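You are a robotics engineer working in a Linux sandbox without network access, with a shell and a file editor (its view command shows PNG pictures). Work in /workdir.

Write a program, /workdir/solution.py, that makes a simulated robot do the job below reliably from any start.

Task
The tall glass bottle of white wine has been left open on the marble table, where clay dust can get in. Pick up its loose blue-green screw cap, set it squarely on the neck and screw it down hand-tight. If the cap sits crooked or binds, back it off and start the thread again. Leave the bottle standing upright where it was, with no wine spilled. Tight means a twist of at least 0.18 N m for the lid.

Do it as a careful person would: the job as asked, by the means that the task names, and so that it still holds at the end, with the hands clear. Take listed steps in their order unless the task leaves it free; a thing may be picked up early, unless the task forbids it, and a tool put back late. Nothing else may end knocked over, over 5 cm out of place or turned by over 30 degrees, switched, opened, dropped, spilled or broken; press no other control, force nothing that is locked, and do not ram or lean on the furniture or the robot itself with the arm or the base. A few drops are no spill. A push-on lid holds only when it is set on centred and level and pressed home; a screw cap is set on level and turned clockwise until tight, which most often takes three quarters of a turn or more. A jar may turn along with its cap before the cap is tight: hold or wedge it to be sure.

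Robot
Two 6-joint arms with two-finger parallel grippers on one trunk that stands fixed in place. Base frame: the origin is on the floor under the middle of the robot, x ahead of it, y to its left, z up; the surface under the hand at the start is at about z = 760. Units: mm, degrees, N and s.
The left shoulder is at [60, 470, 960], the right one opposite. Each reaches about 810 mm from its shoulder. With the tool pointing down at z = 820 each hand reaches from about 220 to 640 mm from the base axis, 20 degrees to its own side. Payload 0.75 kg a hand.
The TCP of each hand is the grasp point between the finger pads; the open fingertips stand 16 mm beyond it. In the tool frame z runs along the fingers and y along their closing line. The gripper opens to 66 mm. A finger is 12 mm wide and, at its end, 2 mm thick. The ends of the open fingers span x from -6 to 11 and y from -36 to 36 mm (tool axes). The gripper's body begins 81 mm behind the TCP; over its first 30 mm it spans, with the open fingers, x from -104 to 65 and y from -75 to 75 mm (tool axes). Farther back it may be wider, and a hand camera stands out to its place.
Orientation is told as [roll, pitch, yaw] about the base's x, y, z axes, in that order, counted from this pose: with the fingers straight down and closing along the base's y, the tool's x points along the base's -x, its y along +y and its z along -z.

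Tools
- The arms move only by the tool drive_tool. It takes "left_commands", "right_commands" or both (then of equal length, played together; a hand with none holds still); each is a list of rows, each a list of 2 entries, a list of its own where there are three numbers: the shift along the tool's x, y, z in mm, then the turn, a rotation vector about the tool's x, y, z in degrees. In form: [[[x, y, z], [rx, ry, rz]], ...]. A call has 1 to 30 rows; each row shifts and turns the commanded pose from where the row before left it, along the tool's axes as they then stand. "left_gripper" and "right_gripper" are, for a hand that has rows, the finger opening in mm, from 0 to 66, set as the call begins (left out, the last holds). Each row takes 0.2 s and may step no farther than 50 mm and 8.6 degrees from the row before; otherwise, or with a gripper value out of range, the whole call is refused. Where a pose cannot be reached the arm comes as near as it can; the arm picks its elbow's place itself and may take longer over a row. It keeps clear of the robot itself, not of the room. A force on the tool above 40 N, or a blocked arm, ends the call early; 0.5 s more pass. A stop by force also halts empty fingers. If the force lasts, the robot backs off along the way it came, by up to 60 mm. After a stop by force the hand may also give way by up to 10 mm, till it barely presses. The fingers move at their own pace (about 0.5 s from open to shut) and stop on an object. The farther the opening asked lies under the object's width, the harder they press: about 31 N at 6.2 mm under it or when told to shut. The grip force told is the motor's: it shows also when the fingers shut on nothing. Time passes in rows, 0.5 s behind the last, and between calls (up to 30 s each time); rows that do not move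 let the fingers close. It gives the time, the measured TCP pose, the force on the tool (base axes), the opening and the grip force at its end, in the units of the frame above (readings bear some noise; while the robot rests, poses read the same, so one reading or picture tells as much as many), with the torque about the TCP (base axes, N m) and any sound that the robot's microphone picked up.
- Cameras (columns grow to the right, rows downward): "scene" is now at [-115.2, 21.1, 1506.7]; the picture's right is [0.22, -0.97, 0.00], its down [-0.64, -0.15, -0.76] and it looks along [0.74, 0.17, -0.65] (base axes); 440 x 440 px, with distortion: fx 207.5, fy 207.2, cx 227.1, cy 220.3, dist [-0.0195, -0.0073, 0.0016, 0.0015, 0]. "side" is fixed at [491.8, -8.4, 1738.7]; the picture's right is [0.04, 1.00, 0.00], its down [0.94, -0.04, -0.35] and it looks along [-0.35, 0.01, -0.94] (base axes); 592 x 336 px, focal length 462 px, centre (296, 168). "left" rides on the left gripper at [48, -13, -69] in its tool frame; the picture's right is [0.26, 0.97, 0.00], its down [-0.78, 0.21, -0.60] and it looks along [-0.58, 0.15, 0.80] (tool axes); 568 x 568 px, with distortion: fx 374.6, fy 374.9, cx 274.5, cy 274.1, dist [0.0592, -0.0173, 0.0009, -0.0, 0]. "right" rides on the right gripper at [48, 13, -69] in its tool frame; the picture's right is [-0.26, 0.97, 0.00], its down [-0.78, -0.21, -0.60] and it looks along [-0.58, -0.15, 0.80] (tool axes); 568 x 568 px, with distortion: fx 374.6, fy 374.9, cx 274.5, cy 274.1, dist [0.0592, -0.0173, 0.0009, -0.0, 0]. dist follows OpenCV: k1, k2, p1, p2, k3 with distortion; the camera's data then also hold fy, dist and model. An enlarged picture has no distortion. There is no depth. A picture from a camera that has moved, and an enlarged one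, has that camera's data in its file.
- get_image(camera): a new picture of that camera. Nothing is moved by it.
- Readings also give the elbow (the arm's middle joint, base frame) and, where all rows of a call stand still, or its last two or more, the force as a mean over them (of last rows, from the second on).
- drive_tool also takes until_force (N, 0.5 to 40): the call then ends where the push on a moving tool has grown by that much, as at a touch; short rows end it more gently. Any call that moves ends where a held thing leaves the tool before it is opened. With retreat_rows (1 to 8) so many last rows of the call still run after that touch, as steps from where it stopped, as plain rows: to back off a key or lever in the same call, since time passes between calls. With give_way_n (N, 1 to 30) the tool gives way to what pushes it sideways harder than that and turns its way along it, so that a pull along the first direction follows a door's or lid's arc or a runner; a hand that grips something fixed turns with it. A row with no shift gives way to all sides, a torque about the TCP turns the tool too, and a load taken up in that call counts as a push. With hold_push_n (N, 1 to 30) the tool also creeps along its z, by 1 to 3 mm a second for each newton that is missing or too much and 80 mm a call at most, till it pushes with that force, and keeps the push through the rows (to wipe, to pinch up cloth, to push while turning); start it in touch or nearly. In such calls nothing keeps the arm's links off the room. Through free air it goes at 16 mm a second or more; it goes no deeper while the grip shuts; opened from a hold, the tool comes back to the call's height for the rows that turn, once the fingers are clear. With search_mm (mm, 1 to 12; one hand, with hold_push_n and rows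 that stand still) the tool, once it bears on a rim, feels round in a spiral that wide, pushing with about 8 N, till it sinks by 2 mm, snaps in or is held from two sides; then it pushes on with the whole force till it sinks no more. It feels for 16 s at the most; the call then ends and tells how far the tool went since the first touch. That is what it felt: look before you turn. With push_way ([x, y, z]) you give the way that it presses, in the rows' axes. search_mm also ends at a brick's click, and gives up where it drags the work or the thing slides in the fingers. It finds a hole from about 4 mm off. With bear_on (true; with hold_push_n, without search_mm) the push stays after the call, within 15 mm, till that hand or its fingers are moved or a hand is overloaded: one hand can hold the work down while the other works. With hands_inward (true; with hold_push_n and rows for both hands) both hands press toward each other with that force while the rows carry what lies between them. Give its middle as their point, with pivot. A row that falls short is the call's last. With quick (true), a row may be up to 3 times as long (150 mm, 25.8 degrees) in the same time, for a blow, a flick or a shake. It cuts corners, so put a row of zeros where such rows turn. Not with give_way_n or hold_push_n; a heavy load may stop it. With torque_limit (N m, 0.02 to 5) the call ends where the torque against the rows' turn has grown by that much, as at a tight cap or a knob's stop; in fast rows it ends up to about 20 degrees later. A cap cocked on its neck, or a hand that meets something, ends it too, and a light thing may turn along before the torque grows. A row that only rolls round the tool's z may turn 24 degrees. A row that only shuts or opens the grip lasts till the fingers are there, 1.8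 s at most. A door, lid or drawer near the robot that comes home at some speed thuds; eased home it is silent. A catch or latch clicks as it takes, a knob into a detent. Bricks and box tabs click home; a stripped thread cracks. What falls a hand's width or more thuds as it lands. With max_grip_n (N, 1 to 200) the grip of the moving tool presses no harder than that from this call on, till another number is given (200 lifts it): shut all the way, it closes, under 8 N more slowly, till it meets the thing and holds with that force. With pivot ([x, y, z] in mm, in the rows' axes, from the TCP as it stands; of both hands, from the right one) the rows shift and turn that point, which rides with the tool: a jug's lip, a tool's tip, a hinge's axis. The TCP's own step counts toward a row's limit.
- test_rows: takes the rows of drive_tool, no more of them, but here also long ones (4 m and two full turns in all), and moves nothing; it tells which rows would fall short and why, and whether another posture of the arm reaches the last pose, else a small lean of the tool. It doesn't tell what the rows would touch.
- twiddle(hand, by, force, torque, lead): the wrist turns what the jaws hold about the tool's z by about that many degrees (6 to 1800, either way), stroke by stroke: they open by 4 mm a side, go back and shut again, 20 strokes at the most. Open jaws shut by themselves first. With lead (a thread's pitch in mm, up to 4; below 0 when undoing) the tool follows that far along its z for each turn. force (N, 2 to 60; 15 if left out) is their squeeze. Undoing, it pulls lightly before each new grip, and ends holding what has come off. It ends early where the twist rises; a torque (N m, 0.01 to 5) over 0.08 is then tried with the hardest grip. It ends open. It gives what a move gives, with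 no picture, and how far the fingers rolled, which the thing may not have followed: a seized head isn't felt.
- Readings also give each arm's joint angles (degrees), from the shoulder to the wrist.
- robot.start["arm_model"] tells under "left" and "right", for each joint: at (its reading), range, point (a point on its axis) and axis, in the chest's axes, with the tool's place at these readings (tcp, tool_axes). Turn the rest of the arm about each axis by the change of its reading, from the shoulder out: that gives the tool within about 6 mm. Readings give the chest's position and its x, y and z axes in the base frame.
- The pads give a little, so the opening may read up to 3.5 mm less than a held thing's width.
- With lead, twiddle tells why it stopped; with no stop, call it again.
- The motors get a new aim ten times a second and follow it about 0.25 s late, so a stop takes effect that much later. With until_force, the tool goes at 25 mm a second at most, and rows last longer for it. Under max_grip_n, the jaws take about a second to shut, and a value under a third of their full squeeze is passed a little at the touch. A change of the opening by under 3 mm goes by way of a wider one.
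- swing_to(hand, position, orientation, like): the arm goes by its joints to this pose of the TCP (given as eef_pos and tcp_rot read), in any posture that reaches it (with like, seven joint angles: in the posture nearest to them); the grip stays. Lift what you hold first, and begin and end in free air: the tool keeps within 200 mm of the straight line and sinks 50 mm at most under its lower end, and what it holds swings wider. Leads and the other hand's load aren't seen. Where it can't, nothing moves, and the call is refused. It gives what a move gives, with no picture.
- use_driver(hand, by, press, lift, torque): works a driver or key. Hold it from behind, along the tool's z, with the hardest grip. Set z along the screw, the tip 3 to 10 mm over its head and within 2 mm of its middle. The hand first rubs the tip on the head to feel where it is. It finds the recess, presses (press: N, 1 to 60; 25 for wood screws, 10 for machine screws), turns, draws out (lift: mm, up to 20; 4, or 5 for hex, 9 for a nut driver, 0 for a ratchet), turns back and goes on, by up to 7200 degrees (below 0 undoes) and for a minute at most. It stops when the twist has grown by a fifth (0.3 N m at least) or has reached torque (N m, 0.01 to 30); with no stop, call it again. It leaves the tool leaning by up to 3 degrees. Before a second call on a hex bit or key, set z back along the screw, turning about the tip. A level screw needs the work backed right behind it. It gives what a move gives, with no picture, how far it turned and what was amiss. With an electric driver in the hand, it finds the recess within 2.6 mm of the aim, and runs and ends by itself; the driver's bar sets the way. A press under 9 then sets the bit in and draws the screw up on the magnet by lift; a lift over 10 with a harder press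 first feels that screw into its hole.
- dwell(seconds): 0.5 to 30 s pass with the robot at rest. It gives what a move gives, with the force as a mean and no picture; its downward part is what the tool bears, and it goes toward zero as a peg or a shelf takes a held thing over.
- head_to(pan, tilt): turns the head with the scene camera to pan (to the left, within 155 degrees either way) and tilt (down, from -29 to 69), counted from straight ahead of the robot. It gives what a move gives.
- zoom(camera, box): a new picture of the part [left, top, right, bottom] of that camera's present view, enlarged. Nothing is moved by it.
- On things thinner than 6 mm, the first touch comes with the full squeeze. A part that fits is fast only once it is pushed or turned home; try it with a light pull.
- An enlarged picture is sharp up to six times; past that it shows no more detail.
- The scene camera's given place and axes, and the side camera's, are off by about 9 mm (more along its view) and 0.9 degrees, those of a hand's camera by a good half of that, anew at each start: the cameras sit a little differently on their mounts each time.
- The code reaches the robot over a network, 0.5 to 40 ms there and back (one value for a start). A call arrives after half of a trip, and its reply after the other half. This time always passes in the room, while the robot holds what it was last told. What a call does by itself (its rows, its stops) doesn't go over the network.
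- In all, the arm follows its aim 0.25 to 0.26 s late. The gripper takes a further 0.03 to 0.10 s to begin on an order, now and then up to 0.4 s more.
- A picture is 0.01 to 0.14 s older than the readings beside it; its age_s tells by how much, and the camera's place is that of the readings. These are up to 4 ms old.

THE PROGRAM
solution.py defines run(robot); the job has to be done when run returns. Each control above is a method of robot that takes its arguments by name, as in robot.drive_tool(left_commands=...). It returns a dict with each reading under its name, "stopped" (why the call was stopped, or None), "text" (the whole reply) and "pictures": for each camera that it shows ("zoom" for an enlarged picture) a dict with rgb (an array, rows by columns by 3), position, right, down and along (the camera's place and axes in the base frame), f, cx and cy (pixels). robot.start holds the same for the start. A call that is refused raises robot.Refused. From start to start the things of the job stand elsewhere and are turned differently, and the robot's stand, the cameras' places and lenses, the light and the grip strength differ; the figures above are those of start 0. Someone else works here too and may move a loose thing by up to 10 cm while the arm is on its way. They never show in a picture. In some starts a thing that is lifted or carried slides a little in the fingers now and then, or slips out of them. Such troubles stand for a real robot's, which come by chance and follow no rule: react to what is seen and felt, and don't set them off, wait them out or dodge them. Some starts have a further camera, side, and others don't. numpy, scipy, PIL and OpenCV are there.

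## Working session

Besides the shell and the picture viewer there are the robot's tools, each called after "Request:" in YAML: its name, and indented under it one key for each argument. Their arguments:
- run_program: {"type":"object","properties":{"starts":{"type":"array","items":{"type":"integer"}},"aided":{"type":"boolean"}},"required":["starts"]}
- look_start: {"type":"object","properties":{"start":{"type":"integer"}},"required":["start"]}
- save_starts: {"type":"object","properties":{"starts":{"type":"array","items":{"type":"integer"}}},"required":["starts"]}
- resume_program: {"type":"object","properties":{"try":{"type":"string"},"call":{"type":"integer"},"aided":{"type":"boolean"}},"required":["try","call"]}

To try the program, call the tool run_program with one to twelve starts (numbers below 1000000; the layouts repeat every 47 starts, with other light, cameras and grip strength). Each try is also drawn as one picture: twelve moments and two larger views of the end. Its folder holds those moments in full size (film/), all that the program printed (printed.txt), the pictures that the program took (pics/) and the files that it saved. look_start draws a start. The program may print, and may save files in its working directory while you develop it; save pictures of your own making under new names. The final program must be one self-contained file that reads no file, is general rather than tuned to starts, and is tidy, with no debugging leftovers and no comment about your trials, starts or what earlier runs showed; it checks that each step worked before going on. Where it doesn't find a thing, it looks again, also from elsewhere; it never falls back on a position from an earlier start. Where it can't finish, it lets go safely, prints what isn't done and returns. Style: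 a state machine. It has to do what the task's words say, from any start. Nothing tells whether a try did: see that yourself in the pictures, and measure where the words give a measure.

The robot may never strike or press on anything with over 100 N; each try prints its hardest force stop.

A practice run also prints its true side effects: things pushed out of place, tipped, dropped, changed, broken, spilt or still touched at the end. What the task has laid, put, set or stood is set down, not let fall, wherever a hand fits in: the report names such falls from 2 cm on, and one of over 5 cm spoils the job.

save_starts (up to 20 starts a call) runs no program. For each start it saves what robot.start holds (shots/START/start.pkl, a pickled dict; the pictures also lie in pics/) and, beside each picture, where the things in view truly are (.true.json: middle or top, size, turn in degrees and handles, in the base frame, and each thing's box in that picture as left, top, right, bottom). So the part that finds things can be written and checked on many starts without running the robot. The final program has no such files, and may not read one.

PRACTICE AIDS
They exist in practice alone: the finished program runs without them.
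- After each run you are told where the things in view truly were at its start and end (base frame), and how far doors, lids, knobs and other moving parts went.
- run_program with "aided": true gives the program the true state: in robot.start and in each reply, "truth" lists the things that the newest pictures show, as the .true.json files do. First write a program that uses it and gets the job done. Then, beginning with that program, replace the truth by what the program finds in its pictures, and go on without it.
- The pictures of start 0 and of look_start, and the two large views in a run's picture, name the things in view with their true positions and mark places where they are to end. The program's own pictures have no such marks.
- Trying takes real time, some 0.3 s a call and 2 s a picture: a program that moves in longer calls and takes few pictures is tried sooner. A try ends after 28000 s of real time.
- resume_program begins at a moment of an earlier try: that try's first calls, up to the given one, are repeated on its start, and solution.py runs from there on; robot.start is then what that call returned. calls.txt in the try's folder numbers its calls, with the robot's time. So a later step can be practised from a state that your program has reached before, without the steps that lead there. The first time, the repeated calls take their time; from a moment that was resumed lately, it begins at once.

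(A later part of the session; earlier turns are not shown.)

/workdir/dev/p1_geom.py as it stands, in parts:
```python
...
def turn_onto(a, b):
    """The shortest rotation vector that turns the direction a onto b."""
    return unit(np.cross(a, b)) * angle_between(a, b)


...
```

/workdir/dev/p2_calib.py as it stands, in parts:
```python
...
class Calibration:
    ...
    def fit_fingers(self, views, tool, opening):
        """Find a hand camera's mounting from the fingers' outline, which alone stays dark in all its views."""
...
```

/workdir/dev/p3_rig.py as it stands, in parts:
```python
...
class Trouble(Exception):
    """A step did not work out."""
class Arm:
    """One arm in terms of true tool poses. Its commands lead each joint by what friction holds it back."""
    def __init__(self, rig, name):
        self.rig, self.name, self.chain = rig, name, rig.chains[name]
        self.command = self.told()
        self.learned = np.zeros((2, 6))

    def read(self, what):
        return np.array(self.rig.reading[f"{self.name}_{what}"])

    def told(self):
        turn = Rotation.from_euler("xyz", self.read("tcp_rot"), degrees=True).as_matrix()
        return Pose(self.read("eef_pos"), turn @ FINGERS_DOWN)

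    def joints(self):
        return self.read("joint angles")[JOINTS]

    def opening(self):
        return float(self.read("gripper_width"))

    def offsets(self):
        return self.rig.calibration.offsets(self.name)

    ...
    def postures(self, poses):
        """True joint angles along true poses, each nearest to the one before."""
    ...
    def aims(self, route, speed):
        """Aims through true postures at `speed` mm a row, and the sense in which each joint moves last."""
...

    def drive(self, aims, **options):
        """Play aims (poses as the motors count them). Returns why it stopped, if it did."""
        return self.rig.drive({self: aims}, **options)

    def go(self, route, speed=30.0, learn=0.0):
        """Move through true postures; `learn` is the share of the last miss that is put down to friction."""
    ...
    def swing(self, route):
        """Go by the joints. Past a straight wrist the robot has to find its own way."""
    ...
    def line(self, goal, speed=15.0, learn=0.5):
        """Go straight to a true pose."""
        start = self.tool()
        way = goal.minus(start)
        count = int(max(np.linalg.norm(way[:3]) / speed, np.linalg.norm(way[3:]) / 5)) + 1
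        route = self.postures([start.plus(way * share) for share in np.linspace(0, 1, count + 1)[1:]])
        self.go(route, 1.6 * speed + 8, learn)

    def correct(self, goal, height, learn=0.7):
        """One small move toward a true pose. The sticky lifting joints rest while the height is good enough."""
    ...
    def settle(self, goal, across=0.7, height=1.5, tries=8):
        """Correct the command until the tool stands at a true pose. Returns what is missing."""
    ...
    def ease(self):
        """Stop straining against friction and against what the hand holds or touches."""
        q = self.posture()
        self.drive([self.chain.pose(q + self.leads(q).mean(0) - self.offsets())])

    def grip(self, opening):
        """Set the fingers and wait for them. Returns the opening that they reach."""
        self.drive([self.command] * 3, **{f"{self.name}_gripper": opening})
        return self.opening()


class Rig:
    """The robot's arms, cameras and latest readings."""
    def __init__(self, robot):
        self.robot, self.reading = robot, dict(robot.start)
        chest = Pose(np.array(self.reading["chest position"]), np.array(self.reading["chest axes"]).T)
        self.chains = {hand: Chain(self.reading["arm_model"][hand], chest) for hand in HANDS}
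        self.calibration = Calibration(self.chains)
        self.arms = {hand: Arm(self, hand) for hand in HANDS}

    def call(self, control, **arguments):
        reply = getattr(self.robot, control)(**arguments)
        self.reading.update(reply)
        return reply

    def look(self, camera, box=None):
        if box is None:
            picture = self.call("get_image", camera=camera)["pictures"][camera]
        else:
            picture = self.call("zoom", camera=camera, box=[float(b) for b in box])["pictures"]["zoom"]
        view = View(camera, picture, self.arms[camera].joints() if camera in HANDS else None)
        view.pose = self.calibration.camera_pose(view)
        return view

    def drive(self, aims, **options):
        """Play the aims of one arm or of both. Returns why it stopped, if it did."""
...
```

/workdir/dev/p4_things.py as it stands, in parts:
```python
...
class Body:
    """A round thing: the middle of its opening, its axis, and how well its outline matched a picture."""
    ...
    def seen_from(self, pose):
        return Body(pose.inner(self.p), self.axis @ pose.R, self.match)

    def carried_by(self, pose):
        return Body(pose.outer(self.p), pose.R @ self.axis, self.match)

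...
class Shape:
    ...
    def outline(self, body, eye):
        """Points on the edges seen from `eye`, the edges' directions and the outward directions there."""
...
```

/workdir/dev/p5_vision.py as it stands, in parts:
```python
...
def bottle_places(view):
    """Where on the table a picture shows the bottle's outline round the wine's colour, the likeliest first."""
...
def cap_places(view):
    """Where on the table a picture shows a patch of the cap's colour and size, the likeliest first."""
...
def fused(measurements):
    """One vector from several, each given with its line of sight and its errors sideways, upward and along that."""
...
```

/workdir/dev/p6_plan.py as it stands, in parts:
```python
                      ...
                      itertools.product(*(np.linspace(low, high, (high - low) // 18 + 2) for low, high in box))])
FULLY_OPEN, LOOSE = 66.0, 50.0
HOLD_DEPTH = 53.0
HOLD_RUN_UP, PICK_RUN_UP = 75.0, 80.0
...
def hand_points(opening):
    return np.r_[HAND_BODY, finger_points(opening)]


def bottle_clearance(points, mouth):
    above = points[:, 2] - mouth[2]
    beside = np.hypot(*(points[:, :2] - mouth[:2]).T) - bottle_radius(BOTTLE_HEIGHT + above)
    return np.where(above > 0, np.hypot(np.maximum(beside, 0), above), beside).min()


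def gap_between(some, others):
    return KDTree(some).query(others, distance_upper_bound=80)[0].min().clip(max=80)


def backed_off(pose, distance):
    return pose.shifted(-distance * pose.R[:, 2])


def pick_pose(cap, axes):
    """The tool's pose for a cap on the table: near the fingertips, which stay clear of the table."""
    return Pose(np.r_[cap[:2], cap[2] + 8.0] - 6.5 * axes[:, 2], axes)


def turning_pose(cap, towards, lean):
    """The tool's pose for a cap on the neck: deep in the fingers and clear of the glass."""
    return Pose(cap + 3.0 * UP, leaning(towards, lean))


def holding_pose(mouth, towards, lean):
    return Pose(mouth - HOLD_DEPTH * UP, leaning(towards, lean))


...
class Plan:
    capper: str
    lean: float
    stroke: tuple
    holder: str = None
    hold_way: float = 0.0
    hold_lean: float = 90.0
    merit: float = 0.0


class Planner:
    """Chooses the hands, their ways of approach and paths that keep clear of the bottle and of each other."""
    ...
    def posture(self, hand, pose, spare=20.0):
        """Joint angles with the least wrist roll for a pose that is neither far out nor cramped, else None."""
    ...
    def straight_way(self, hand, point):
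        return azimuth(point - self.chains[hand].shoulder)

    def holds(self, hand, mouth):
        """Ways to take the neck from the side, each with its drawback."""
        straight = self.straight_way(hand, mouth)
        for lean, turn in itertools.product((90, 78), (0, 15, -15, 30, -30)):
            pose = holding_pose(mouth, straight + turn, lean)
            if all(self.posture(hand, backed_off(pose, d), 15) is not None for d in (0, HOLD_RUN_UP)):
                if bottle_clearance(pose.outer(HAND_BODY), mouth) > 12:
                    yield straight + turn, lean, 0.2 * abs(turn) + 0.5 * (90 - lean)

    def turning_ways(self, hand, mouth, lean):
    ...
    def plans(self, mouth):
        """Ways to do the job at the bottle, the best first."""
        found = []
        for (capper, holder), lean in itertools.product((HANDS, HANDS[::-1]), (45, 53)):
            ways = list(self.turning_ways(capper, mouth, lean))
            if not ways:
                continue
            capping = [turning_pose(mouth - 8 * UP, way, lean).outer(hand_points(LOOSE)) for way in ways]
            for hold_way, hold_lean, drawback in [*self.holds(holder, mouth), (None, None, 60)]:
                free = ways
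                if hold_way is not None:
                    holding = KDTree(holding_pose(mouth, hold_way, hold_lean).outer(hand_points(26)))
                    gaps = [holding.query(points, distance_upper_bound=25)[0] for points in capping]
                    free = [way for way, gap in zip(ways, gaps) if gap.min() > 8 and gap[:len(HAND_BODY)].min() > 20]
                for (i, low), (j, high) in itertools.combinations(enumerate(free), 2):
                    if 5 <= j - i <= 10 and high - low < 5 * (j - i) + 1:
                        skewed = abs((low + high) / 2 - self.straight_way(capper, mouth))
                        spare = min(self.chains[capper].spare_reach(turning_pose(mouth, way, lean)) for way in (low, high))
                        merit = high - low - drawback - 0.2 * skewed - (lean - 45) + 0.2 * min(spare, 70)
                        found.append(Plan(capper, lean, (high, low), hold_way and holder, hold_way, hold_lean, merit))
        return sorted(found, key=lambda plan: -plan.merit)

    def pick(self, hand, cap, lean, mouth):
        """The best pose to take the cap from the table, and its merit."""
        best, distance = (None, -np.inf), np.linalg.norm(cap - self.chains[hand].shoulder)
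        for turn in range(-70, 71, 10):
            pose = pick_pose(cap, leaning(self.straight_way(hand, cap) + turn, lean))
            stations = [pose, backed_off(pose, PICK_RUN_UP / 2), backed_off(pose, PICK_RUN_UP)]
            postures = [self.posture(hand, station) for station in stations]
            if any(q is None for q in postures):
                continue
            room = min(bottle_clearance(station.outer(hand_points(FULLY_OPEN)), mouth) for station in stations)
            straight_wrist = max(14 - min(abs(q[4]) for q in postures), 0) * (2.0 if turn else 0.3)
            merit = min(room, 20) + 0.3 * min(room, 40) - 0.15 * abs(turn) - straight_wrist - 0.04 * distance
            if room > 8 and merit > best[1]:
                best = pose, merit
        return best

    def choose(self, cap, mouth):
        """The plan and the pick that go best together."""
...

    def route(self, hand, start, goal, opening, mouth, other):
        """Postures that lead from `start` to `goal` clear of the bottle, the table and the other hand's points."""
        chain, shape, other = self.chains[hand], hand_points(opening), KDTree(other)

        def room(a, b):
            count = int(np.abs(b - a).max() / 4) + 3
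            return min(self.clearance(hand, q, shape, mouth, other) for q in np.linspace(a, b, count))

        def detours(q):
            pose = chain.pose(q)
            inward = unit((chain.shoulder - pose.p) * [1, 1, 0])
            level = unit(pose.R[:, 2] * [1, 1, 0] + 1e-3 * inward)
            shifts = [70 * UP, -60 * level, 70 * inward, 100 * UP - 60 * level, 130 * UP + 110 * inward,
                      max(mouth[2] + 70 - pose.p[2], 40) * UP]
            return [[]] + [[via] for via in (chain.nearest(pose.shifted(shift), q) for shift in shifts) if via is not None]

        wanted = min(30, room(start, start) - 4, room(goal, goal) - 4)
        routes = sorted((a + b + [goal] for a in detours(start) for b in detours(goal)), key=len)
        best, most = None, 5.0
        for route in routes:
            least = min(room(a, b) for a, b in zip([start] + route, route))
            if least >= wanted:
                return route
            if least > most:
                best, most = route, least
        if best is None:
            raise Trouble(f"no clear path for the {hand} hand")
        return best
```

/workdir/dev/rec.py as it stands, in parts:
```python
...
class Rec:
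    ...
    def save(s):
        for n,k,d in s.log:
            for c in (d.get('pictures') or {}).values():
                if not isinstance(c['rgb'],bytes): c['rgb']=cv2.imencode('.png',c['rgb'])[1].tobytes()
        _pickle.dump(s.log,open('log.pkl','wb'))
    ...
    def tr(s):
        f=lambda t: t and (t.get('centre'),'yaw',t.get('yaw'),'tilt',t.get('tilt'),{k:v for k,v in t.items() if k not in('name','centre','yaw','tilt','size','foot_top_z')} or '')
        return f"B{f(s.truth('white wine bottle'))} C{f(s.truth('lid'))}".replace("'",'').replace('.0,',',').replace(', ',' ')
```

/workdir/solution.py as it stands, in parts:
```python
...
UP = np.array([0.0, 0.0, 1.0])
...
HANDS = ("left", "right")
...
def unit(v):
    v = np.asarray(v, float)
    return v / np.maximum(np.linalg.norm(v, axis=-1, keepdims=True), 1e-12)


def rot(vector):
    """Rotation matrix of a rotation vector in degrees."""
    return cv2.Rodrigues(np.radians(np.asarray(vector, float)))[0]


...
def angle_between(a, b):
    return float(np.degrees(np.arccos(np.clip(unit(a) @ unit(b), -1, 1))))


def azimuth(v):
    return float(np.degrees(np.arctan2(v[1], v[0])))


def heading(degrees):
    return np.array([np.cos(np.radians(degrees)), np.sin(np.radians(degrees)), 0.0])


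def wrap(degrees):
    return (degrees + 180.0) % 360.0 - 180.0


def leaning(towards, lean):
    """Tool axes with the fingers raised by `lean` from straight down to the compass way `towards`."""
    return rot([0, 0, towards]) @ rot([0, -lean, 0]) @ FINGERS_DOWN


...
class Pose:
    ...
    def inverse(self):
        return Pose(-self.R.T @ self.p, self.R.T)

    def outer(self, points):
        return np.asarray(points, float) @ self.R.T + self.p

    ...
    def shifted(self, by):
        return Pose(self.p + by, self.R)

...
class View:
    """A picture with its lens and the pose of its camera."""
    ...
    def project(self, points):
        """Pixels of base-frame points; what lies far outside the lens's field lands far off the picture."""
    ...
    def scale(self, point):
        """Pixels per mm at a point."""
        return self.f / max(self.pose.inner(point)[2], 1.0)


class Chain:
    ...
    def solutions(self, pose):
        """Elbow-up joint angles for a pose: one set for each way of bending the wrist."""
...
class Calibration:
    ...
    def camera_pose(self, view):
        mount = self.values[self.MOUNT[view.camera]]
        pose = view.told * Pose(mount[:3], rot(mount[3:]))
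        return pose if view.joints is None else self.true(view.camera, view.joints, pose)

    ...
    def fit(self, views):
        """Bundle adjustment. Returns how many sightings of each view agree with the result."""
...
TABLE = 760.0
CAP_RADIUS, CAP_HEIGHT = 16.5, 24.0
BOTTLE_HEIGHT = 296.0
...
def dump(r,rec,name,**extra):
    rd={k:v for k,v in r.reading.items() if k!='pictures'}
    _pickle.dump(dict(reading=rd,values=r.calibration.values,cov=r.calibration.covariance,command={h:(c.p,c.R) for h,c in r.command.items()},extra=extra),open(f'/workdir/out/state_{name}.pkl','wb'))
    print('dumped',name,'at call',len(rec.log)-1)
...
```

```bash
cd /workdir && python3 - <<'E'
s=open('dev/p6_plan.py').read()
s=s.replace('''def gap_between(some, others):
    return KDTree(some).query(others, distance_upper_bound=80)[0].min().clip(max=80)


''','')
s=s.replace('''    return Pose(np.r_[cap[:2], cap[2] + 8.0] - 6.5 * axes[:, 2], axes)
''','''    return Pose(cap + 9.5 * UP - 6.5 * axes[:, 2], axes)


def carrying_pose(held, rim, towards, lean):
    """The tool's pose that has the held cap upright with the middle of its opening at `rim`."""
    axes = leaning(towards, lean)
    axes = rot(turn_onto(axes @ held.axis, UP)) @ axes
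    return Pose(rim - axes @ held.p, axes)
''')
s=s.replace('''    capper: str
    lean: float
    stroke: tuple
    holder: str = None
    hold_way: float = 0.0
    hold_lean: float = 90.0
    merit: float = 0.0
''','''    """The capper works with its fingers at `lean` and turns from the first compass way of `stroke` to the second.
    The helper watches, and takes the neck from the way and lean in `hold` if it can reach it."""
    capper: str
    helper: str
    lean: float
    stroke: tuple
    hold: tuple
    merit: float
''')
s=s.replace('''                    yield straight + turn, lean, 0.2 * abs(turn) + 0.5 * (90 - lean)
''','''                    yield (straight + turn, lean), 0.2 * abs(turn) + 0.5 * (90 - lean)

    def watching_pose(self, plan, mouth):
        """Where the helper's camera has a near side view of the neck."""
        if plan.hold:
            return backed_off(holding_pose(mouth, *plan.hold), HOLD_RUN_UP)
        for distance, turn, lean in itertools.product(range(130, 560, 20), (0, 20, -20, 40, -40), (85, 70)):
            pose = backed_off(holding_pose(mouth, self.straight_way(plan.helper, mouth) + turn, lean), distance)
            if self.posture(plan.helper, pose) is not None:
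                return pose
        raise Trouble("no place to watch the neck from")
''')
s=s.replace("for (capper, holder), lean in","for (capper, helper), lean in")
s=s.replace('''            for hold_way, hold_lean, drawback in [*self.holds(holder, mouth), (None, None, 60)]:
                free = ways
                if hold_way is not None:
                    holding = KDTree(holding_pose(mouth, hold_way, hold_lean).outer(hand_points(26)))''','''            for hold, drawback in [*self.holds(helper, mouth), (None, 60)]:
                free = ways
                if hold:
                    holding = KDTree(holding_pose(mouth, *hold).outer(hand_points(26)))''')
s=s.replace("Plan(capper, lean, (high, low), hold_way and holder, hold_way, hold_lean, merit)","Plan(capper, helper, lean, (high, low), hold, merit)")
s=s.replace('''            room = min(bottle_clearance(station.outer(hand_points(FULLY_OPEN)), mouth) for station in stations)
''','''            swept = np.concatenate([station.outer(hand_points(FULLY_OPEN)) for station in stations])
            room, beyond = bottle_clearance(swept, mouth), max(swept[:, 0].max() - max(cap[0], mouth[0]) - 45, 0)
''')
s=s.replace("- straight_wrist - 0.04 * distance","- straight_wrist - 0.04 * distance - 0.5 * beyond")
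s=s.replace('''    def route(self, hand, start, goal, opening, mouth, other):
        """Postures that lead from `start` to `goal` clear of the bottle, the table and the other hand's points."""
        chain, shape, other = self.chains[hand], hand_points(opening), KDTree(other)
''','''    def route(self, hand, start, goal, shape, mouth, other):
        """Postures that lead from `start` to `goal` clear of the bottle, the table and the other hand's points."""
        chain, other = self.chains[hand], KDTree(other)
''')
s=s.replace("FULLY_OPEN, LOOSE =","HELD_CAP = np.array(list(itertools.product((-10, 8, 26), (-16, 0, 16), (-6, 13, 32))))\nFULLY_OPEN, LOOSE =")
open('dev/p6_plan.py','w').write(s)

s=open('dev/p3_rig.py').read()
a=s.index('    def look(self, camera');b=s.index('    def drive(self, aims, **options):\n        """Play the aims of one')
s=s[:a]+'''    def _view(self, camera, picture):
        view = View(camera, picture, self.arms[camera].joints() if camera in HANDS else None)
        view.pose = self.calibration.camera_pose(view)
        return view

    def look(self, camera):
        view = self._view(camera, self.call("get_image", camera=camera)["pictures"][camera])
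        self.lenses[camera] = view, self.arms[camera].told() if camera in HANDS else None
        return view

    def lens(self, camera):
        """The camera's whole field as it stands now, with an old picture in it."""
        view, tool = self.lenses[camera]
        view = copy.copy(view)
        if camera in HANDS:
            view.told, view.joints = self.arms[camera].told() * tool.inverse() * view.told, self.arms[camera].joints()
        view.pose = self.calibration.camera_pose(view)
        return view

    def zoom(self, camera, points, margin):
        """An enlarged picture of some points and `margin` mm round them."""
        lens, points = self.lens(camera), np.atleast_2d(points)
        pixels = np.clip(lens.project(points), 0, lens.size)
        half = np.ptp(pixels, axis=0).max() / 2 + margin * lens.scale(points.mean(0))
        half = np.clip(half, lens.size.max() / 12, lens.size.min() / 2 - 1)
        middle = np.clip((pixels.min(0) + pixels.max(0)) / 2, half + 0.5, lens.size - half - 0.5)
        box = np.r_[middle - half, middle + half].tolist()
        return self._view(camera, self.call("zoom", camera=camera, box=box)["pictures"]["zoom"])

    def turn_head(self, pan, tilt):
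        self.call("head_to", pan=pan, tilt=tilt)
        self.look("scene")

'''+s[b:]
s=s.replace('''        self.arms = {hand: Arm(self, hand) for hand in HANDS}
''','''        self.arms = {hand: Arm(self, hand) for hand in HANDS}
        self.lenses = {}
''')
s=s.replace('''    def offsets(self):
        return self.rig''','''    def grips(self):
        return self.shut and self.opening() > 15

    def offsets(self):
        return self.rig''')
s=s.replace('''        self.learned = np.zeros((2, 6))
''','''        self.learned = np.zeros((2, 6))
        self.shut = False
''')
s=s.replace('''        self.drive([self.command] * 3, **{f"{self.name}_gripper": opening})
''','''        self.shut = opening == 0
        self.drive([self.command] * 3, **{f"{self.name}_gripper": opening})
''')
open('dev/p3_rig.py','w').write(s)
E
cat > dev/p7_job.py <<'E'


# ---------------------------------------------------------------- the job

# Hand poses high over the table: bearing and distance from the shoulder, height, the fingers' way, lean and roll.
LOOKOUTS = [(54, 360, 1150, 44, 10, 0), (32, 340, 1130, 59, 25, 0), (44, 390, 1128, 54, 45, 0), (60, 330, 1130, 14, 35, 0),
            (34, 310, 1160, 4, 5, 0), (42, 360, 1140, 39, 22, 30), (24, 380, 1135, 29, 40, -20)]
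PARKED = LOOKOUTS[-1]
WORK_AREA = np.array([(200, 420, TABLE), (200, -420, TABLE), (560, 0, TABLE + BOTTLE_HEIGHT)])
HEAD_TILT = 48
TIGHT_TWIST, FIRM_TWIST = 0.3, 0.2
LEAST_TURN, MOST_TURN = 150, 620
MOST_VISITS = 12


class Moved(Trouble):
    """The bottle or the cap is no longer where it was seen."""


class Job:
    """A state machine: each state is a method that does one step, checks it and returns the next state."""

    def __init__(self, robot):
        self.robot, self.rig = robot, Rig(robot)
        self.planner = Planner(self.rig.chains)
        self.bottle = self.cap = self.plan = self.capper = self.helper = None
        self.held = None      # the cap in the capper's tool frame, while that carries it
        self.neck = None      # the mouth where the helper's camera places it
        self.mouth = None     # the mouth where the capper has to aim
        self.on_neck = self.tight = False
        self.misses = 0

    def run(self):
        state, visits = self.survey, Counter()
        while state:
            visits[state] += 1
            if visits[state] > MOST_VISITS:
                state = self.give_up
            try:
                state = state()
            except (Trouble, self.robot.Refused) as trouble:
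                print(f"{state.__name__}: {trouble}")
                state = self.recover

    # ------------------------------------------------------------ states

    def survey(self):
        """Look round the table with both hands, to learn how the arms and cameras truly stand."""
        rig, views = self.rig, []
        rig.turn_head(0, HEAD_TILT)
        for lookout in LOOKOUTS:
            rig.drive({arm: arm.aims([self.lookout_posture(arm, lookout)], 35)[0] for arm in rig.arms.values()})
            views += [rig.look(hand) for hand in HANDS]
        for hand, arm in rig.arms.items():
            rig.calibration.fit_fingers([view for view in views if view.camera == hand], arm.told(), arm.opening())
        rig.calibration.fit(views + [rig.zoom("scene", (560, y, 830), 310) for y in (150, -150)])
        return self.find

    def find(self):
        """Find the bottle and the cap, with the head first and then with the hands from several places."""
        bottle = cap = None
        for view in self.search_views():
            bottle = bottle or self.find_bottle(view)
            cap = cap or self.find_cap(view) or (bottle and self.find_cap_on(bottle, view.camera))
            if bottle and cap:
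                self.bottle, self.cap = bottle, cap
                self.on_neck = cap.p[2] > TABLE + BOTTLE_HEIGHT / 2
                return self.watch if self.on_neck else self.approach
        raise Trouble("the cap is not to be seen" if bottle else "no standing bottle is to be seen")

    def approach(self):
        plan, pose = self.planner.choose(self.cap.middle, self.bottle.p)
        self.adopt(plan)
        self.park(self.helper)
        self.move(self.capper, backed_off(pose, PICK_RUN_UP))
        return self.pick

    def pick(self):
        """Close in on the cap by the hand's own camera, take it and lift it."""
        arm, cap = self.capper, self.cap
        axes = leaning(azimuth(arm.tool().R[:, 2]), self.plan.lean)
        for distance, reach in ((30, 25), (0, 10), (0, 6)):
            cap = self.sight(CAP_ON_TABLE, arm.name, cap, reach, "the cap on the table")
            goal = backed_off(pick_pose(cap.middle, axes), distance)
            if np.linalg.norm(goal.p - arm.tool().p) > 8:
                arm.line(goal.shifted(2 * UP), 10)
            arm.settle(goal, 1.5 + distance / 20, 1.5 + distance / 20)
        self.held = cap.seen_from(arm.tool())
        if not 2 * CAP_RADIUS - 6 < arm.grip(0) < 2 * CAP_RADIUS + 3:
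            self.held = None
            raise Trouble("the fingers did not close on the cap")
        arm.line(goal.shifted(25 * UP))
        arm.line(backed_off(goal, PICK_RUN_UP).shifted(15 * UP))
        self.check_held()
        return self.watch

    def watch(self):
        """Bring the helper's camera to the neck."""
        plans = self.planner.plans(self.bottle.p)
        if self.held:
            plans = [plan for plan in plans if (plan.capper, plan.lean) == (self.plan.capper, self.plan.lean)
                     and bool(plan.hold) == bool(plans[0].hold)]
        if not plans:
            if self.held:
                return self.set_down
            raise Trouble("no hand reaches the neck")
        self.adopt(plans[0])
        self.move(self.helper, self.planner.watching_pose(self.plan, self.bottle.p))
        self.neck = self.sight(COLLAR if self.on_neck else NECK, self.helper.name, self.bottle, 24, "the neck")
        self.mouth = (self.bottle.p + self.neck.p) / 2
        return self.come_to_cap if self.on_neck else self.carry

    def carry(self):
        self.check_held()
        self.move(self.capper, self.over_neck(45))
        return self.align

    def align(self):
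        """Level the cap and bring it over the middle of the mouth, by both hands' cameras."""
        arm = self.capper
        dither = 0.8 * np.sqrt(max(self.misses - 1, 0)) * heading(137.5 * self.misses)
        for _ in range(8):
            offset, axis = self.measure_carried()
            if angle_between(self.held.axis, leaning(0, self.plan.lean)[2]) > 14:
                print("the cap has turned in the fingers")
                return self.set_down
            if offset[2] < 14 and np.hypot(*(offset - dither)[:2]) < 1.0 and angle_between(axis, UP) < 2:
                break
            goal = self.over_neck(18 if offset[2] > 30 else 9).shifted(dither)
            if np.linalg.norm(goal.p - arm.tool().p) > 8:
                arm.line(goal.shifted(2 * UP), 10)
            arm.settle(goal, 0.5, 2.5)
        self.mouth = self.mouth + dither
        return self.seat

    def seat(self):
        """Lower the cap onto the thread and let it settle there."""
        arm = self.capper
        self.lower(arm, self.over_neck(-SEAT_DEPTH), 0)
        self.on_neck = True
        offset, _ = self.measure_on_neck()
        if offset[2] > 5 - SEAT_DEPTH:
            print("the cap did not go down on the neck")
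            return self.lift_off
        self.mouth = arm.tool().outer(self.held.p) - offset
        arm.ease()
        arm.grip(FULLY_OPEN)
        self.held = None
        arm.line(backed_off(arm.tool(), 25))
        return self.hold

    def come_to_cap(self):
        """Bring the empty capper to a cap that already sits on the neck."""
        pose = self.at_cap(self.plan.stroke[0])
        self.move(self.capper, pose.shifted(60 * UP))
        self.capper.line(pose.shifted(35 * UP))
        self.sight_cap_on_neck(24)
        return self.hold

    def hold(self):
        """See that the cap sits squarely, and take the neck with the helper."""
        offset, axis = self.measure_on_neck()
        if offset[2] > 3.5 - SEAT_DEPTH or angle_between(axis, UP) > 5:
            print("the cap sits crooked")
            return self.back_off
        self.hold_neck()
        return self.screw

    def screw(self):
        """Turn the cap clockwise, stroke by stroke, until it twice refuses to go on."""
        arm, (first, last) = self.capper, self.plan.stroke
        ways = np.linspace(first, last, round((first - last) / 7) + 1)
        self.open_hand_to(first)
        self.sight_cap_on_neck(8)
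        start, idle = self.mouth, [self.turn_to(way) for way in ways[1:]]
        self.sight_cap_on_neck(8)
        drift, self.mouth = self.mouth - start, start
        turned, stops = 0.0, 0
        while stops < 2:
            if turned > MOST_TURN:
                print("the thread has not caught")
                return self.back_off
            self.take_cap(first)
            angle, stopped = self.stroke(ways, np.array(idle), drift)
            arm.ease()
            arm.grip(LOOSE)
            turned += angle
            stops = (stops + 1 if angle < 32 else 1) if stopped else 0
        self.tight = True
        return self.inspect

    def inspect(self):
        """Let go of the bottle and see that the cap stopped at the foot of the thread."""
        self.capper.grip(FULLY_OPEN)
        self.capper.line(backed_off(self.capper.tool(), 25))
        self.release_neck()
        offset, axis = self.measure_on_neck()
        if offset[2] > -1.2 - SEAT_DEPTH or angle_between(axis, UP) > 4:
            print("the cap binds")
            self.tight = False
            return self.back_off
        return self.finish

    def back_off(self):
        """Unscrew a cap that sits crooked or binds, until it lifts off."""
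        arm, (first, last) = self.capper, self.plan.stroke
        for _ in range(10):
            self.hold_neck()
            self.take_cap(last)
            for way in np.linspace(last, first, 8)[1:]:
                self.turn_to(way)
            rest = arm.tool()
            for rise in (5, 10, 15):
                arm.correct(rest.shifted(rise * UP), 0, 0)
            if arm.tool().p[2] - rest.p[2] > 8 and arm.grips():
                self.held = self.cap.seen_from(rest)
                return self.lift_off
            arm.ease()
            arm.grip(LOOSE)
        raise Trouble("the cap does not come off")

    def lift_off(self):
        self.misses += 1
        self.capper.line(self.capper.tool().shifted((self.mouth[2] + 14 - self.capper.tool().outer(self.held.p)[2]) * UP), 6)
        self.on_neck = False
        self.release_neck()
        return self.align

    def set_down(self):
        """Put the carried cap back on the table, to take it anew."""
        self.put_cap_down()
        return self.recover

    def recover(self):
        """Get clear of the bottle and look again."""
        if self.held and not self.on_neck and self.capper.grips():
            self.bottle = self.find_bottle(self.rig.zoom("scene", WORK_AREA, 40)) or self.bottle
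            return self.watch
        self.clear_hands()
        return self.find

    def finish(self):
        self.clear_hands()
        bottle = self.find_bottle(self.rig.zoom("scene", WORK_AREA, 40))
        if not (bottle and self.find_cap_on(bottle, "scene")):
            raise Trouble("the capped bottle is not to be seen standing")
        print("done: the cap is screwed down tight and the bottle stands upright")

    def give_up(self):
        for step in (self.put_cap_down, self.clear_hands):
            try:
                step()
            except (Trouble, self.robot.Refused) as trouble:
                print(trouble)
        print("not done: " + ("the last look at the bottle failed" if self.tight else
                              "the cap is not screwed down tight" if self.on_neck else "the cap is not on the bottle"))

    # ------------------------------------------------------------ looking

    def search_views(self):
        rig = self.rig
        yield rig.zoom("scene", WORK_AREA, 40)
        for pan in (35, -35, 0):
            rig.turn_head(pan, HEAD_TILT)
            yield rig.zoom("scene", WORK_AREA @ rot(-pan * UP), 40)
        for lookout in LOOKOUTS[:3] + [PARKED]:
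            for arm in rig.arms.values():
                arm.swing([self.lookout_posture(arm, lookout)])
                yield rig.look(arm.name)

    def close_look_at_bottle(self, camera, guess):
        return locate(BOTTLE, self.rig.zoom(camera, [guess.p, guess.p - BOTTLE_HEIGHT * UP], 55), guess, 14, 0.5, 3)

    def find_bottle(self, view):
        found = (self.close_look_at_bottle(view.camera, guess) for guess in bottle_places(view)[:3] if guess.match > 0.24)
        return next((bottle for bottle in found if bottle.match > GOOD_MATCH), None)

    def find_cap(self, view):
        found = (locate(CAP_ON_TABLE, self.rig.zoom(view.camera, guess.middle, 45), guess, 10, 1, 3)
                 for guess in cap_places(view)[:3])
        return next((cap for cap in found if cap.match > GOOD_MATCH), None)

    def find_cap_on(self, bottle, camera):
        cap = locate(CAP, self.rig.zoom(camera, bottle.p, 45), Body(bottle.p - SEAT_DEPTH * UP), 14, 4)
        return cap if cap.match > GOOD_MATCH else None

    def sight(self, shape, camera, guess, reach, name, tilt=1.0):
        """Find a thing close to where it is expected."""
        points = shape.outline(guess, self.rig.lens(camera).pose.p)[0]
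        body = locate(shape, self.rig.zoom(camera, points, reach + 3), guess, reach, tilt)
        if body.match < GOOD_MATCH or np.linalg.norm(body.p - guess.p) > 1.6 * reach:
            raise Moved(f"{name} is not where it was")
        return body

    def check_bottle(self):
        """Raise if the head sees the bottle in another place. An arm that hides it is no reason to stop."""
        bottle = self.close_look_at_bottle("scene", self.bottle)
        if bottle.match < GOOD_MATCH:
            bottle = self.find_bottle(self.rig.zoom("scene", WORK_AREA, 40)) or self.bottle
        if np.hypot(*(bottle.p - self.bottle.p)[:2]) > 14:
            self.bottle = bottle
            raise Moved("the bottle has been moved")

    def check_held(self):
        """See how the cap lies in the fingers."""
        arm = self.capper
        if not arm.grips():
            raise Moved("the cap has slipped out")
        view = self.rig.look(arm.name)
        cap = locate(CAP, view, self.held.carried_by(arm.tool()), 12, 12)
        if cap.match > GOOD_MATCH:
            self.held = cap.seen_from(arm.tool())

    def sight_cap_on_neck(self, reach):
        self.cap = self.sight(CAP, self.capper.name, Body(self.mouth - SEAT_DEPTH * UP), reach, "the cap on the neck", 3)
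        self.mouth = self.cap.p + SEAT_DEPTH * UP

    def side_look(self, shape, expected, reach):
        """The helper's view of the neck and of the cap, which is expected at an offset from the mouth."""
        view = self.rig.zoom(self.helper.name, [self.neck.p - 44 * UP, self.neck.p + expected.p + CAP_HEIGHT * UP], 8 + reach)
        neck = locate(shape, view, self.neck, 8, 0.8, 4 if shape is NECK else 0.5)
        if neck.match < GOOD_MATCH:
            raise Moved("the neck is not where it was")
        cap = locate(CAP, view, Body(neck.p + expected.p, expected.axis), reach, 6)
        if cap.match < GOOD_MATCH:
            raise Moved("the cap is not at the neck")
        self.neck = neck
        return cap.p - neck.p, cap.axis, neck.p - view.pose.p

    def measure_carried(self):
        """The carried cap's offset from the mouth and its axis. Brings `held` and `mouth` up to date."""
        arm = self.capper
        if not arm.grips():
            raise Moved("the cap has slipped out")
        cap = self.held.carried_by(arm.tool())
        view = self.rig.zoom(arm.name, [cap.p + CAP_HEIGHT * UP, cap.p - 25 * UP], 24)
        cap = locate(CAP, view, cap, 10, 10)
        if cap.match < GOOD_MATCH:
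            raise Moved("the cap is not to be seen in the fingers")
        expected = cap.p - self.mouth
        offset, axis, sight = self.side_look(NECK, Body(expected, cap.axis), 22 if expected[2] > 30 else 8)
        offsets = [(offset, sight, (0.3, 0.4, 0.0045 * np.linalg.norm(sight)))]
        if offset[2] < 26:
            neck = locate(NECK, view, Body(cap.p - offset), 3, 0.8, 0.5)
            if neck.match > 0.3:
                offsets.append((cap.p - neck.p, neck.p - view.pose.p, (0.55, 20, 20)))
        offset = fused(offsets)
        axis = unit(fused([(axis, sight * [1, 1, 0], (0.7, 1, 2.5)), (cap.axis, (cap.p - view.pose.p) * [1, 1, 0], (0.7, 1, 2.5))]))
        self.held, self.mouth = Body(cap.p, axis).seen_from(arm.tool()), cap.p - offset
        return offset, axis

    def measure_on_neck(self):
        """Offset and axis of a cap that hides the thread."""
        return self.side_look(COLLAR, Body(-0.6 * SEAT_DEPTH * UP), 13)[:2]

    # ------------------------------------------------------------ moving

    def adopt(self, plan):
        self.plan, self.capper, self.helper = plan, self.rig.arms[plan.capper], self.rig.arms[plan.helper]

    @staticmethod
    def lookout_posture(arm, lookout):
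        bearing, distance, height, way, lean, roll = lookout
        inward = -np.sign(arm.chain.shoulder[1])
        place = np.r_[(arm.chain.shoulder + distance * heading(inward * bearing))[:2], height]
        return max(arm.chain.solutions(Pose(place, leaning(inward * way, lean) @ rot([0, 0, -inward * roll]))), key=lambda q: q[4])

    def over_neck(self, height):
        first, last = self.plan.stroke
        return carrying_pose(self.held, self.mouth + height * UP, first if self.capper.name == "right" else last, self.plan.lean)

    def at_cap(self, way):
        return turning_pose(self.mouth + (CAP_HEIGHT / 2 - SEAT_DEPTH) * UP, way, self.plan.lean)

    def route(self, arm, goal):
        other = next(each for each in self.rig.arms.values() if each is not arm)
        shape = np.r_[hand_points(arm.opening()), HELD_CAP[:len(HELD_CAP) * arm.grips()]]
        return self.planner.route(arm.name, arm.posture(), goal, shape, self.bottle.p, other.tool().outer(hand_points(other.opening())))

    def move(self, arm, pose):
        """Go to a pose round the bottle, with a look at the bottle after each leg of the way."""
        goal, loaded = self.planner.posture(arm.name, pose, 3), arm.grips()
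        if goal is None:
            raise Trouble(f"the {arm.name} arm cannot reach {np.round(pose.p)}")
        for corner in self.route(arm, goal):
            start = arm.posture()
            legs = int(np.linalg.norm(arm.chain.pose(corner).p - arm.tool().p) / 130) + 1
            for leg in np.linspace(start, corner, legs + 1)[1:]:
                arm.swing([leg])
                if loaded and not arm.grips():
                    raise Moved("the cap has slipped out")
                self.check_bottle()

    def park(self, arm):
        goal = self.lookout_posture(arm, PARKED)
        if np.abs(goal - arm.posture()).max() > 6:
            arm.swing(self.route(arm, goal) if self.bottle else [goal])

    def clear_hands(self):
        """Open both hands, draw them straight back from what they are at, and park them."""
        self.held = None
        arms = (self.capper, self.helper) if self.plan else self.rig.arms.values()
        for arm in arms:
            if arm.opening() < FULLY_OPEN - 3:
                arm.ease()
                arm.grip(FULLY_OPEN)
            tool = arm.tool()
            near = tool.p[2] < TABLE + 70 or (self.bottle and np.linalg.norm(tool.p - self.bottle.p + 25 * UP) < 80)
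            for clear in (backed_off(tool, 70), backed_off(tool, 25).shifted(50 * UP), tool.shifted(60 * UP)) * bool(near):
                if self.planner.posture(arm.name, clear, 3) is not None:
                    arm.line(clear)
                    break
        for arm in arms:
            self.park(arm)

    @staticmethod
    def lower(arm, goal, beyond):
        """Feel down toward a pose, in small steps that keep the hand over it, until something bears the hand."""
        for height in np.arange(arm.tool().p[2] - goal.p[2], -beyond - 13, -2.5)[1:]:
            arm.correct(goal.shifted(height * UP), 0, np.array([0.5, 0, 0, 0.5, 0.5, 0.5]))
            if arm.tool().p[2] - goal.p[2] - height > 8:
                break

    def put_cap_down(self):
        if not (self.held and self.capper.grips()) or self.on_neck:
            return
        arm = self.capper
        places = [self.bottle.p * [1, 1, 0] + 150 * heading(way) + TABLE * UP for way in range(110, 251, 20)]
        picks = [(*self.planner.pick(arm.name, place + CAP_HEIGHT / 2 * UP, self.plan.lean, self.bottle.p), place)
                 for place in places if place[0] > 260]
        pose, _, place = max(picks, key=lambda pick: pick[1], default=(None, 0, None))
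        if pose is None:
            raise Trouble("no free place to put the cap down")
        pose = Pose(place + CAP_HEIGHT / 2 * UP - pose.R @ self.held.middle, pose.R)
        self.move(arm, pose.shifted(60 * UP))
        arm.line(pose.shifted(20 * UP))
        self.lower(arm, pose, 12)
        arm.ease()
        arm.grip(FULLY_OPEN)
        self.held = None

    def hold_neck(self):
        arm = self.helper
        if not self.plan.hold or arm.grips():
            return
        cap = Body(self.neck.p - SEAT_DEPTH * UP)
        arm.line(backed_off(holding_pose(self.neck.p, *self.plan.hold), 28))
        cap = self.sight(CAP, arm.name, cap, 10, "the cap on the neck", 3)
        goal = holding_pose(cap.p + SEAT_DEPTH * UP, *self.plan.hold)
        arm.line(goal, 10)
        arm.settle(goal, 1.0, 3)
        arm.ease()
        if not 21 < arm.grip(0) < 34:
            raise Trouble("the fingers did not close on the neck")

    def release_neck(self):
        arm = self.helper
        if arm.shut:
            arm.ease()
            arm.grip(FULLY_OPEN)
            arm.line(backed_off(arm.tool(), HOLD_RUN_UP))

    def open_hand_to(self, way):
        """Bring the loose fingers round the cap and turn them to a compass way."""
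        arm, now = self.capper, azimuth(self.capper.tool().R[:, 2])
        if np.linalg.norm(arm.tool().p - self.at_cap(now).p) > 8:
            arm.line(self.at_cap(now), 10)
        if arm.opening() > LOOSE + 5:
            arm.grip(LOOSE)
        arm.go(arm.postures([self.at_cap(now + turn) for turn in np.linspace(0, wrap(way - now), 9)[1:]]), learn=0.5)
        arm.settle(self.at_cap(way), 1.5, 2)

    def take_cap(self, way):
        arm = self.capper
        self.open_hand_to(way)
        self.sight_cap_on_neck(8)
        arm.settle(self.at_cap(way), 1.0, 2)
        arm.ease()
        if not 2 * CAP_RADIUS - 6 < arm.grip(0) < 2 * CAP_RADIUS + 3:
            raise Trouble("the fingers did not close on the cap")

    def turn_to(self, way, shift=np.zeros(3)):
        """Turn the capper a little about the neck. Returns the twist that it then bears."""
        arm = self.capper
        halfway = way + wrap(azimuth(arm.tool().R[:, 2]) - way) / 2
        arm.go(arm.postures([self.at_cap(each).shifted(shift) for each in (halfway, way)]))
        return arm.read("torque")[2]

    def stroke(self, ways, idle, drift):
        """One clockwise stroke. Returns its angle and whether the cap resisted. An unheld bottle is pressed down."""
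        arm, width, twists = self.capper, self.capper.opening(), []
        press = 3 if self.plan.hold else 20
        for way, friction, share in zip(ways[1:], idle, np.linspace(0, 1, len(ways))[1:]):
            twists.append(self.turn_to(way, share * drift - press * UP) - friction)
            if twists[-1] > TIGHT_TWIST or sum(twists[-3:]) > 3 * FIRM_TWIST + 0.06 or arm.opening() < width - 1.5:
                return ways[0] - way, True
        return ways[0] - ways[-1], False


def run(robot):
    Job(robot).run()
E
cat > dev/harness.py <<'E'


# ---- development harness
_out=None;_rec=None
def _say(*a): print(f"[{len(_rec.log)-1}]",*a,file=_out);_out.flush()
_locate=locate
def locate(shape,view,guess,reach,tilt=1.0,height=None):
    b=_locate(shape,view,guess,reach,tilt,height);n=[k for k in('CAP','CAP_ON_TABLE','NECK','COLLAR','BOTTLE') if globals()[k] is shape][0]
    _say(f'     {view.camera[0]} {n} {b.match:.2f}',b.p.round(1),'d',(b.p-guess.p).round(1),f'tilt {b.tilt:.1f}')
    _rec.log[-1][1].setdefault('fits',[]).append((n,b.p,b.axis,b.match,guess.p,guess.axis,reach,tilt,height));return b
def _wrap(name,state):
    f=getattr(Job,name)
    def g(self,*a,**k):
        if state: _say(name.upper(),f"t={self.rig.reading['t']:.0f}",_rec.tr());_rec.log[-1][1]['before']=name
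        try: r=f(self,*a,**k)
        except Exception as e: _say('  !!',name,repr(e));raise
        if name=='survey': _say(self.rig.calibration.values.round(1).tolist());_pickle.dump(self.rig.calibration.values,open('cal.pkl','wb'))
        if name=='adopt': _say('  ',self.plan)
        elif name=='turn_to': self._tw=getattr(self,'_tw',[])+[r]
        elif name=='stroke':
            n=round(r[0]/(a[0][0]-a[0][1]));_say('   stroke',round(r[0]),r[1],(np.array(self._tw[-n:])-a[1][:n]).round(2),self.capper.opening(),self.capper.read('gripper_force'),'drift',a[2].round(1),_rec.tr())
        elif not state: _say('  ',name,*[np.round(x,2) for x in r],_rec.tr())
        return r
    g.__name__=name;setattr(Job,name,g)
for _n in 'survey find approach pick watch carry align seat come_to_cap hold screw inspect back_off lift_off set_down recover finish give_up'.split(): _wrap(_n,True)
for _n in 'adopt turn_to stroke measure_carried measure_on_neck'.split(): _wrap(_n,False)
def run(robot):
    global _out,_rec
    _rec=Rec(robot);_out=open('diag.txt','w')
    try: Job(_rec).run()
    finally: _say('END',_rec.tr());_rec.save();_out.close()
E
cat > build.sh <<'E'
#!/bin/bash
cd /workdir
if [ "$1" = final ]; then cat dev/p[0-9]*.py > solution.py; else cat dev/p[0-9]*.py dev/rec.py dev/harness.py $(for n in "$@"; do echo dev/$n.py; done) > solution.py; fi
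python3 -m py_compile solution.py; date
E
./build.sh; python3 -m pyflakes solution.py 2>&1 | head
```

```text
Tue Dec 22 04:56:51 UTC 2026
python3.13: No module named pyflakes
```

Request:
run_program:
  starts: [110]
  aided: true

```text
start 110: the program ran to its end; ended at 252 s after 277 calls; force stops 0; side effects: none; picture: runs/024_start110/film.png
truly, at the start (base frame, mm): white wine bottle middle [405.0, 2.0, 908.0], turned 131.0 degrees; lid middle [370.0, -120.0, 772.0], turned 180.0 degrees; stirring stick middle [579.0, -130.0, 853.0], turned -177.0 degrees; glaze jar lid middle [580.0, 20.0, 844.0], turned -90.0 degrees
truly, at the end (base frame, mm): white wine bottle middle [404.0, 1.0, 908.0], turned 131.0 degrees; lid middle [404.0, 1.0, 1048.0], turned -53.0 degrees; small spray bottle middle [549.0, 469.0, 872.0], turned -80.0 degrees; round paintbrush middle [666.0, 282.0, 847.0], turned -148.0 degrees; banding wheel top middle [610.0, -340.0, 817.0], turned to 0.0 degrees (shut 0.0, open 360.0); filbert paintbrush middle [682.0, 295.0, 858.0], turned -141.0 degrees; stirring stick middle [579.0, -130.0, 853.0], turned -177.0 degrees; small round sponge middle [560.0, 310.0, 774.0]; glaze brush middle [571.0, -120.0, 854.0], turned -174.0 degrees; liner paintbrush middle [699.0, 288.0, 850.0], turned -132.0 degrees; flat paintbrush middle [691.0, 289.0, 830.0], turned -144.0 degrees; flat paintbrush middle [705.0, 275.0, 845.0], turned -169.0 degrees; mop paintbrush middle [700.0, 228.0, 829.0], turned -162.0 degrees; banding wheel middle [610.0, -340.0, 781.0], turned 180.0 degrees; round paintbrush middle [705.0, 270.0, 834.0], turned -117.0 degrees; bisque tile middle [550.0, 170.0, 764.0], turned -176.0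 degrees
truly, parts that move: banding wheel top turns from 0 (shut) to 360 (open) degrees: 0 at the start, 0 to 0 on the way, 0 at the end; small spray bottle trigger turns from 0 (shut) to 20 (open) degrees: -0 at the start, -0 to -0 on the way, -0 at the end
the cap did not go down on the neck
seat: the neck is not where it was
watch: the neck is not where it was
done: the cap is screwed down tight and the bottle stands upright
```

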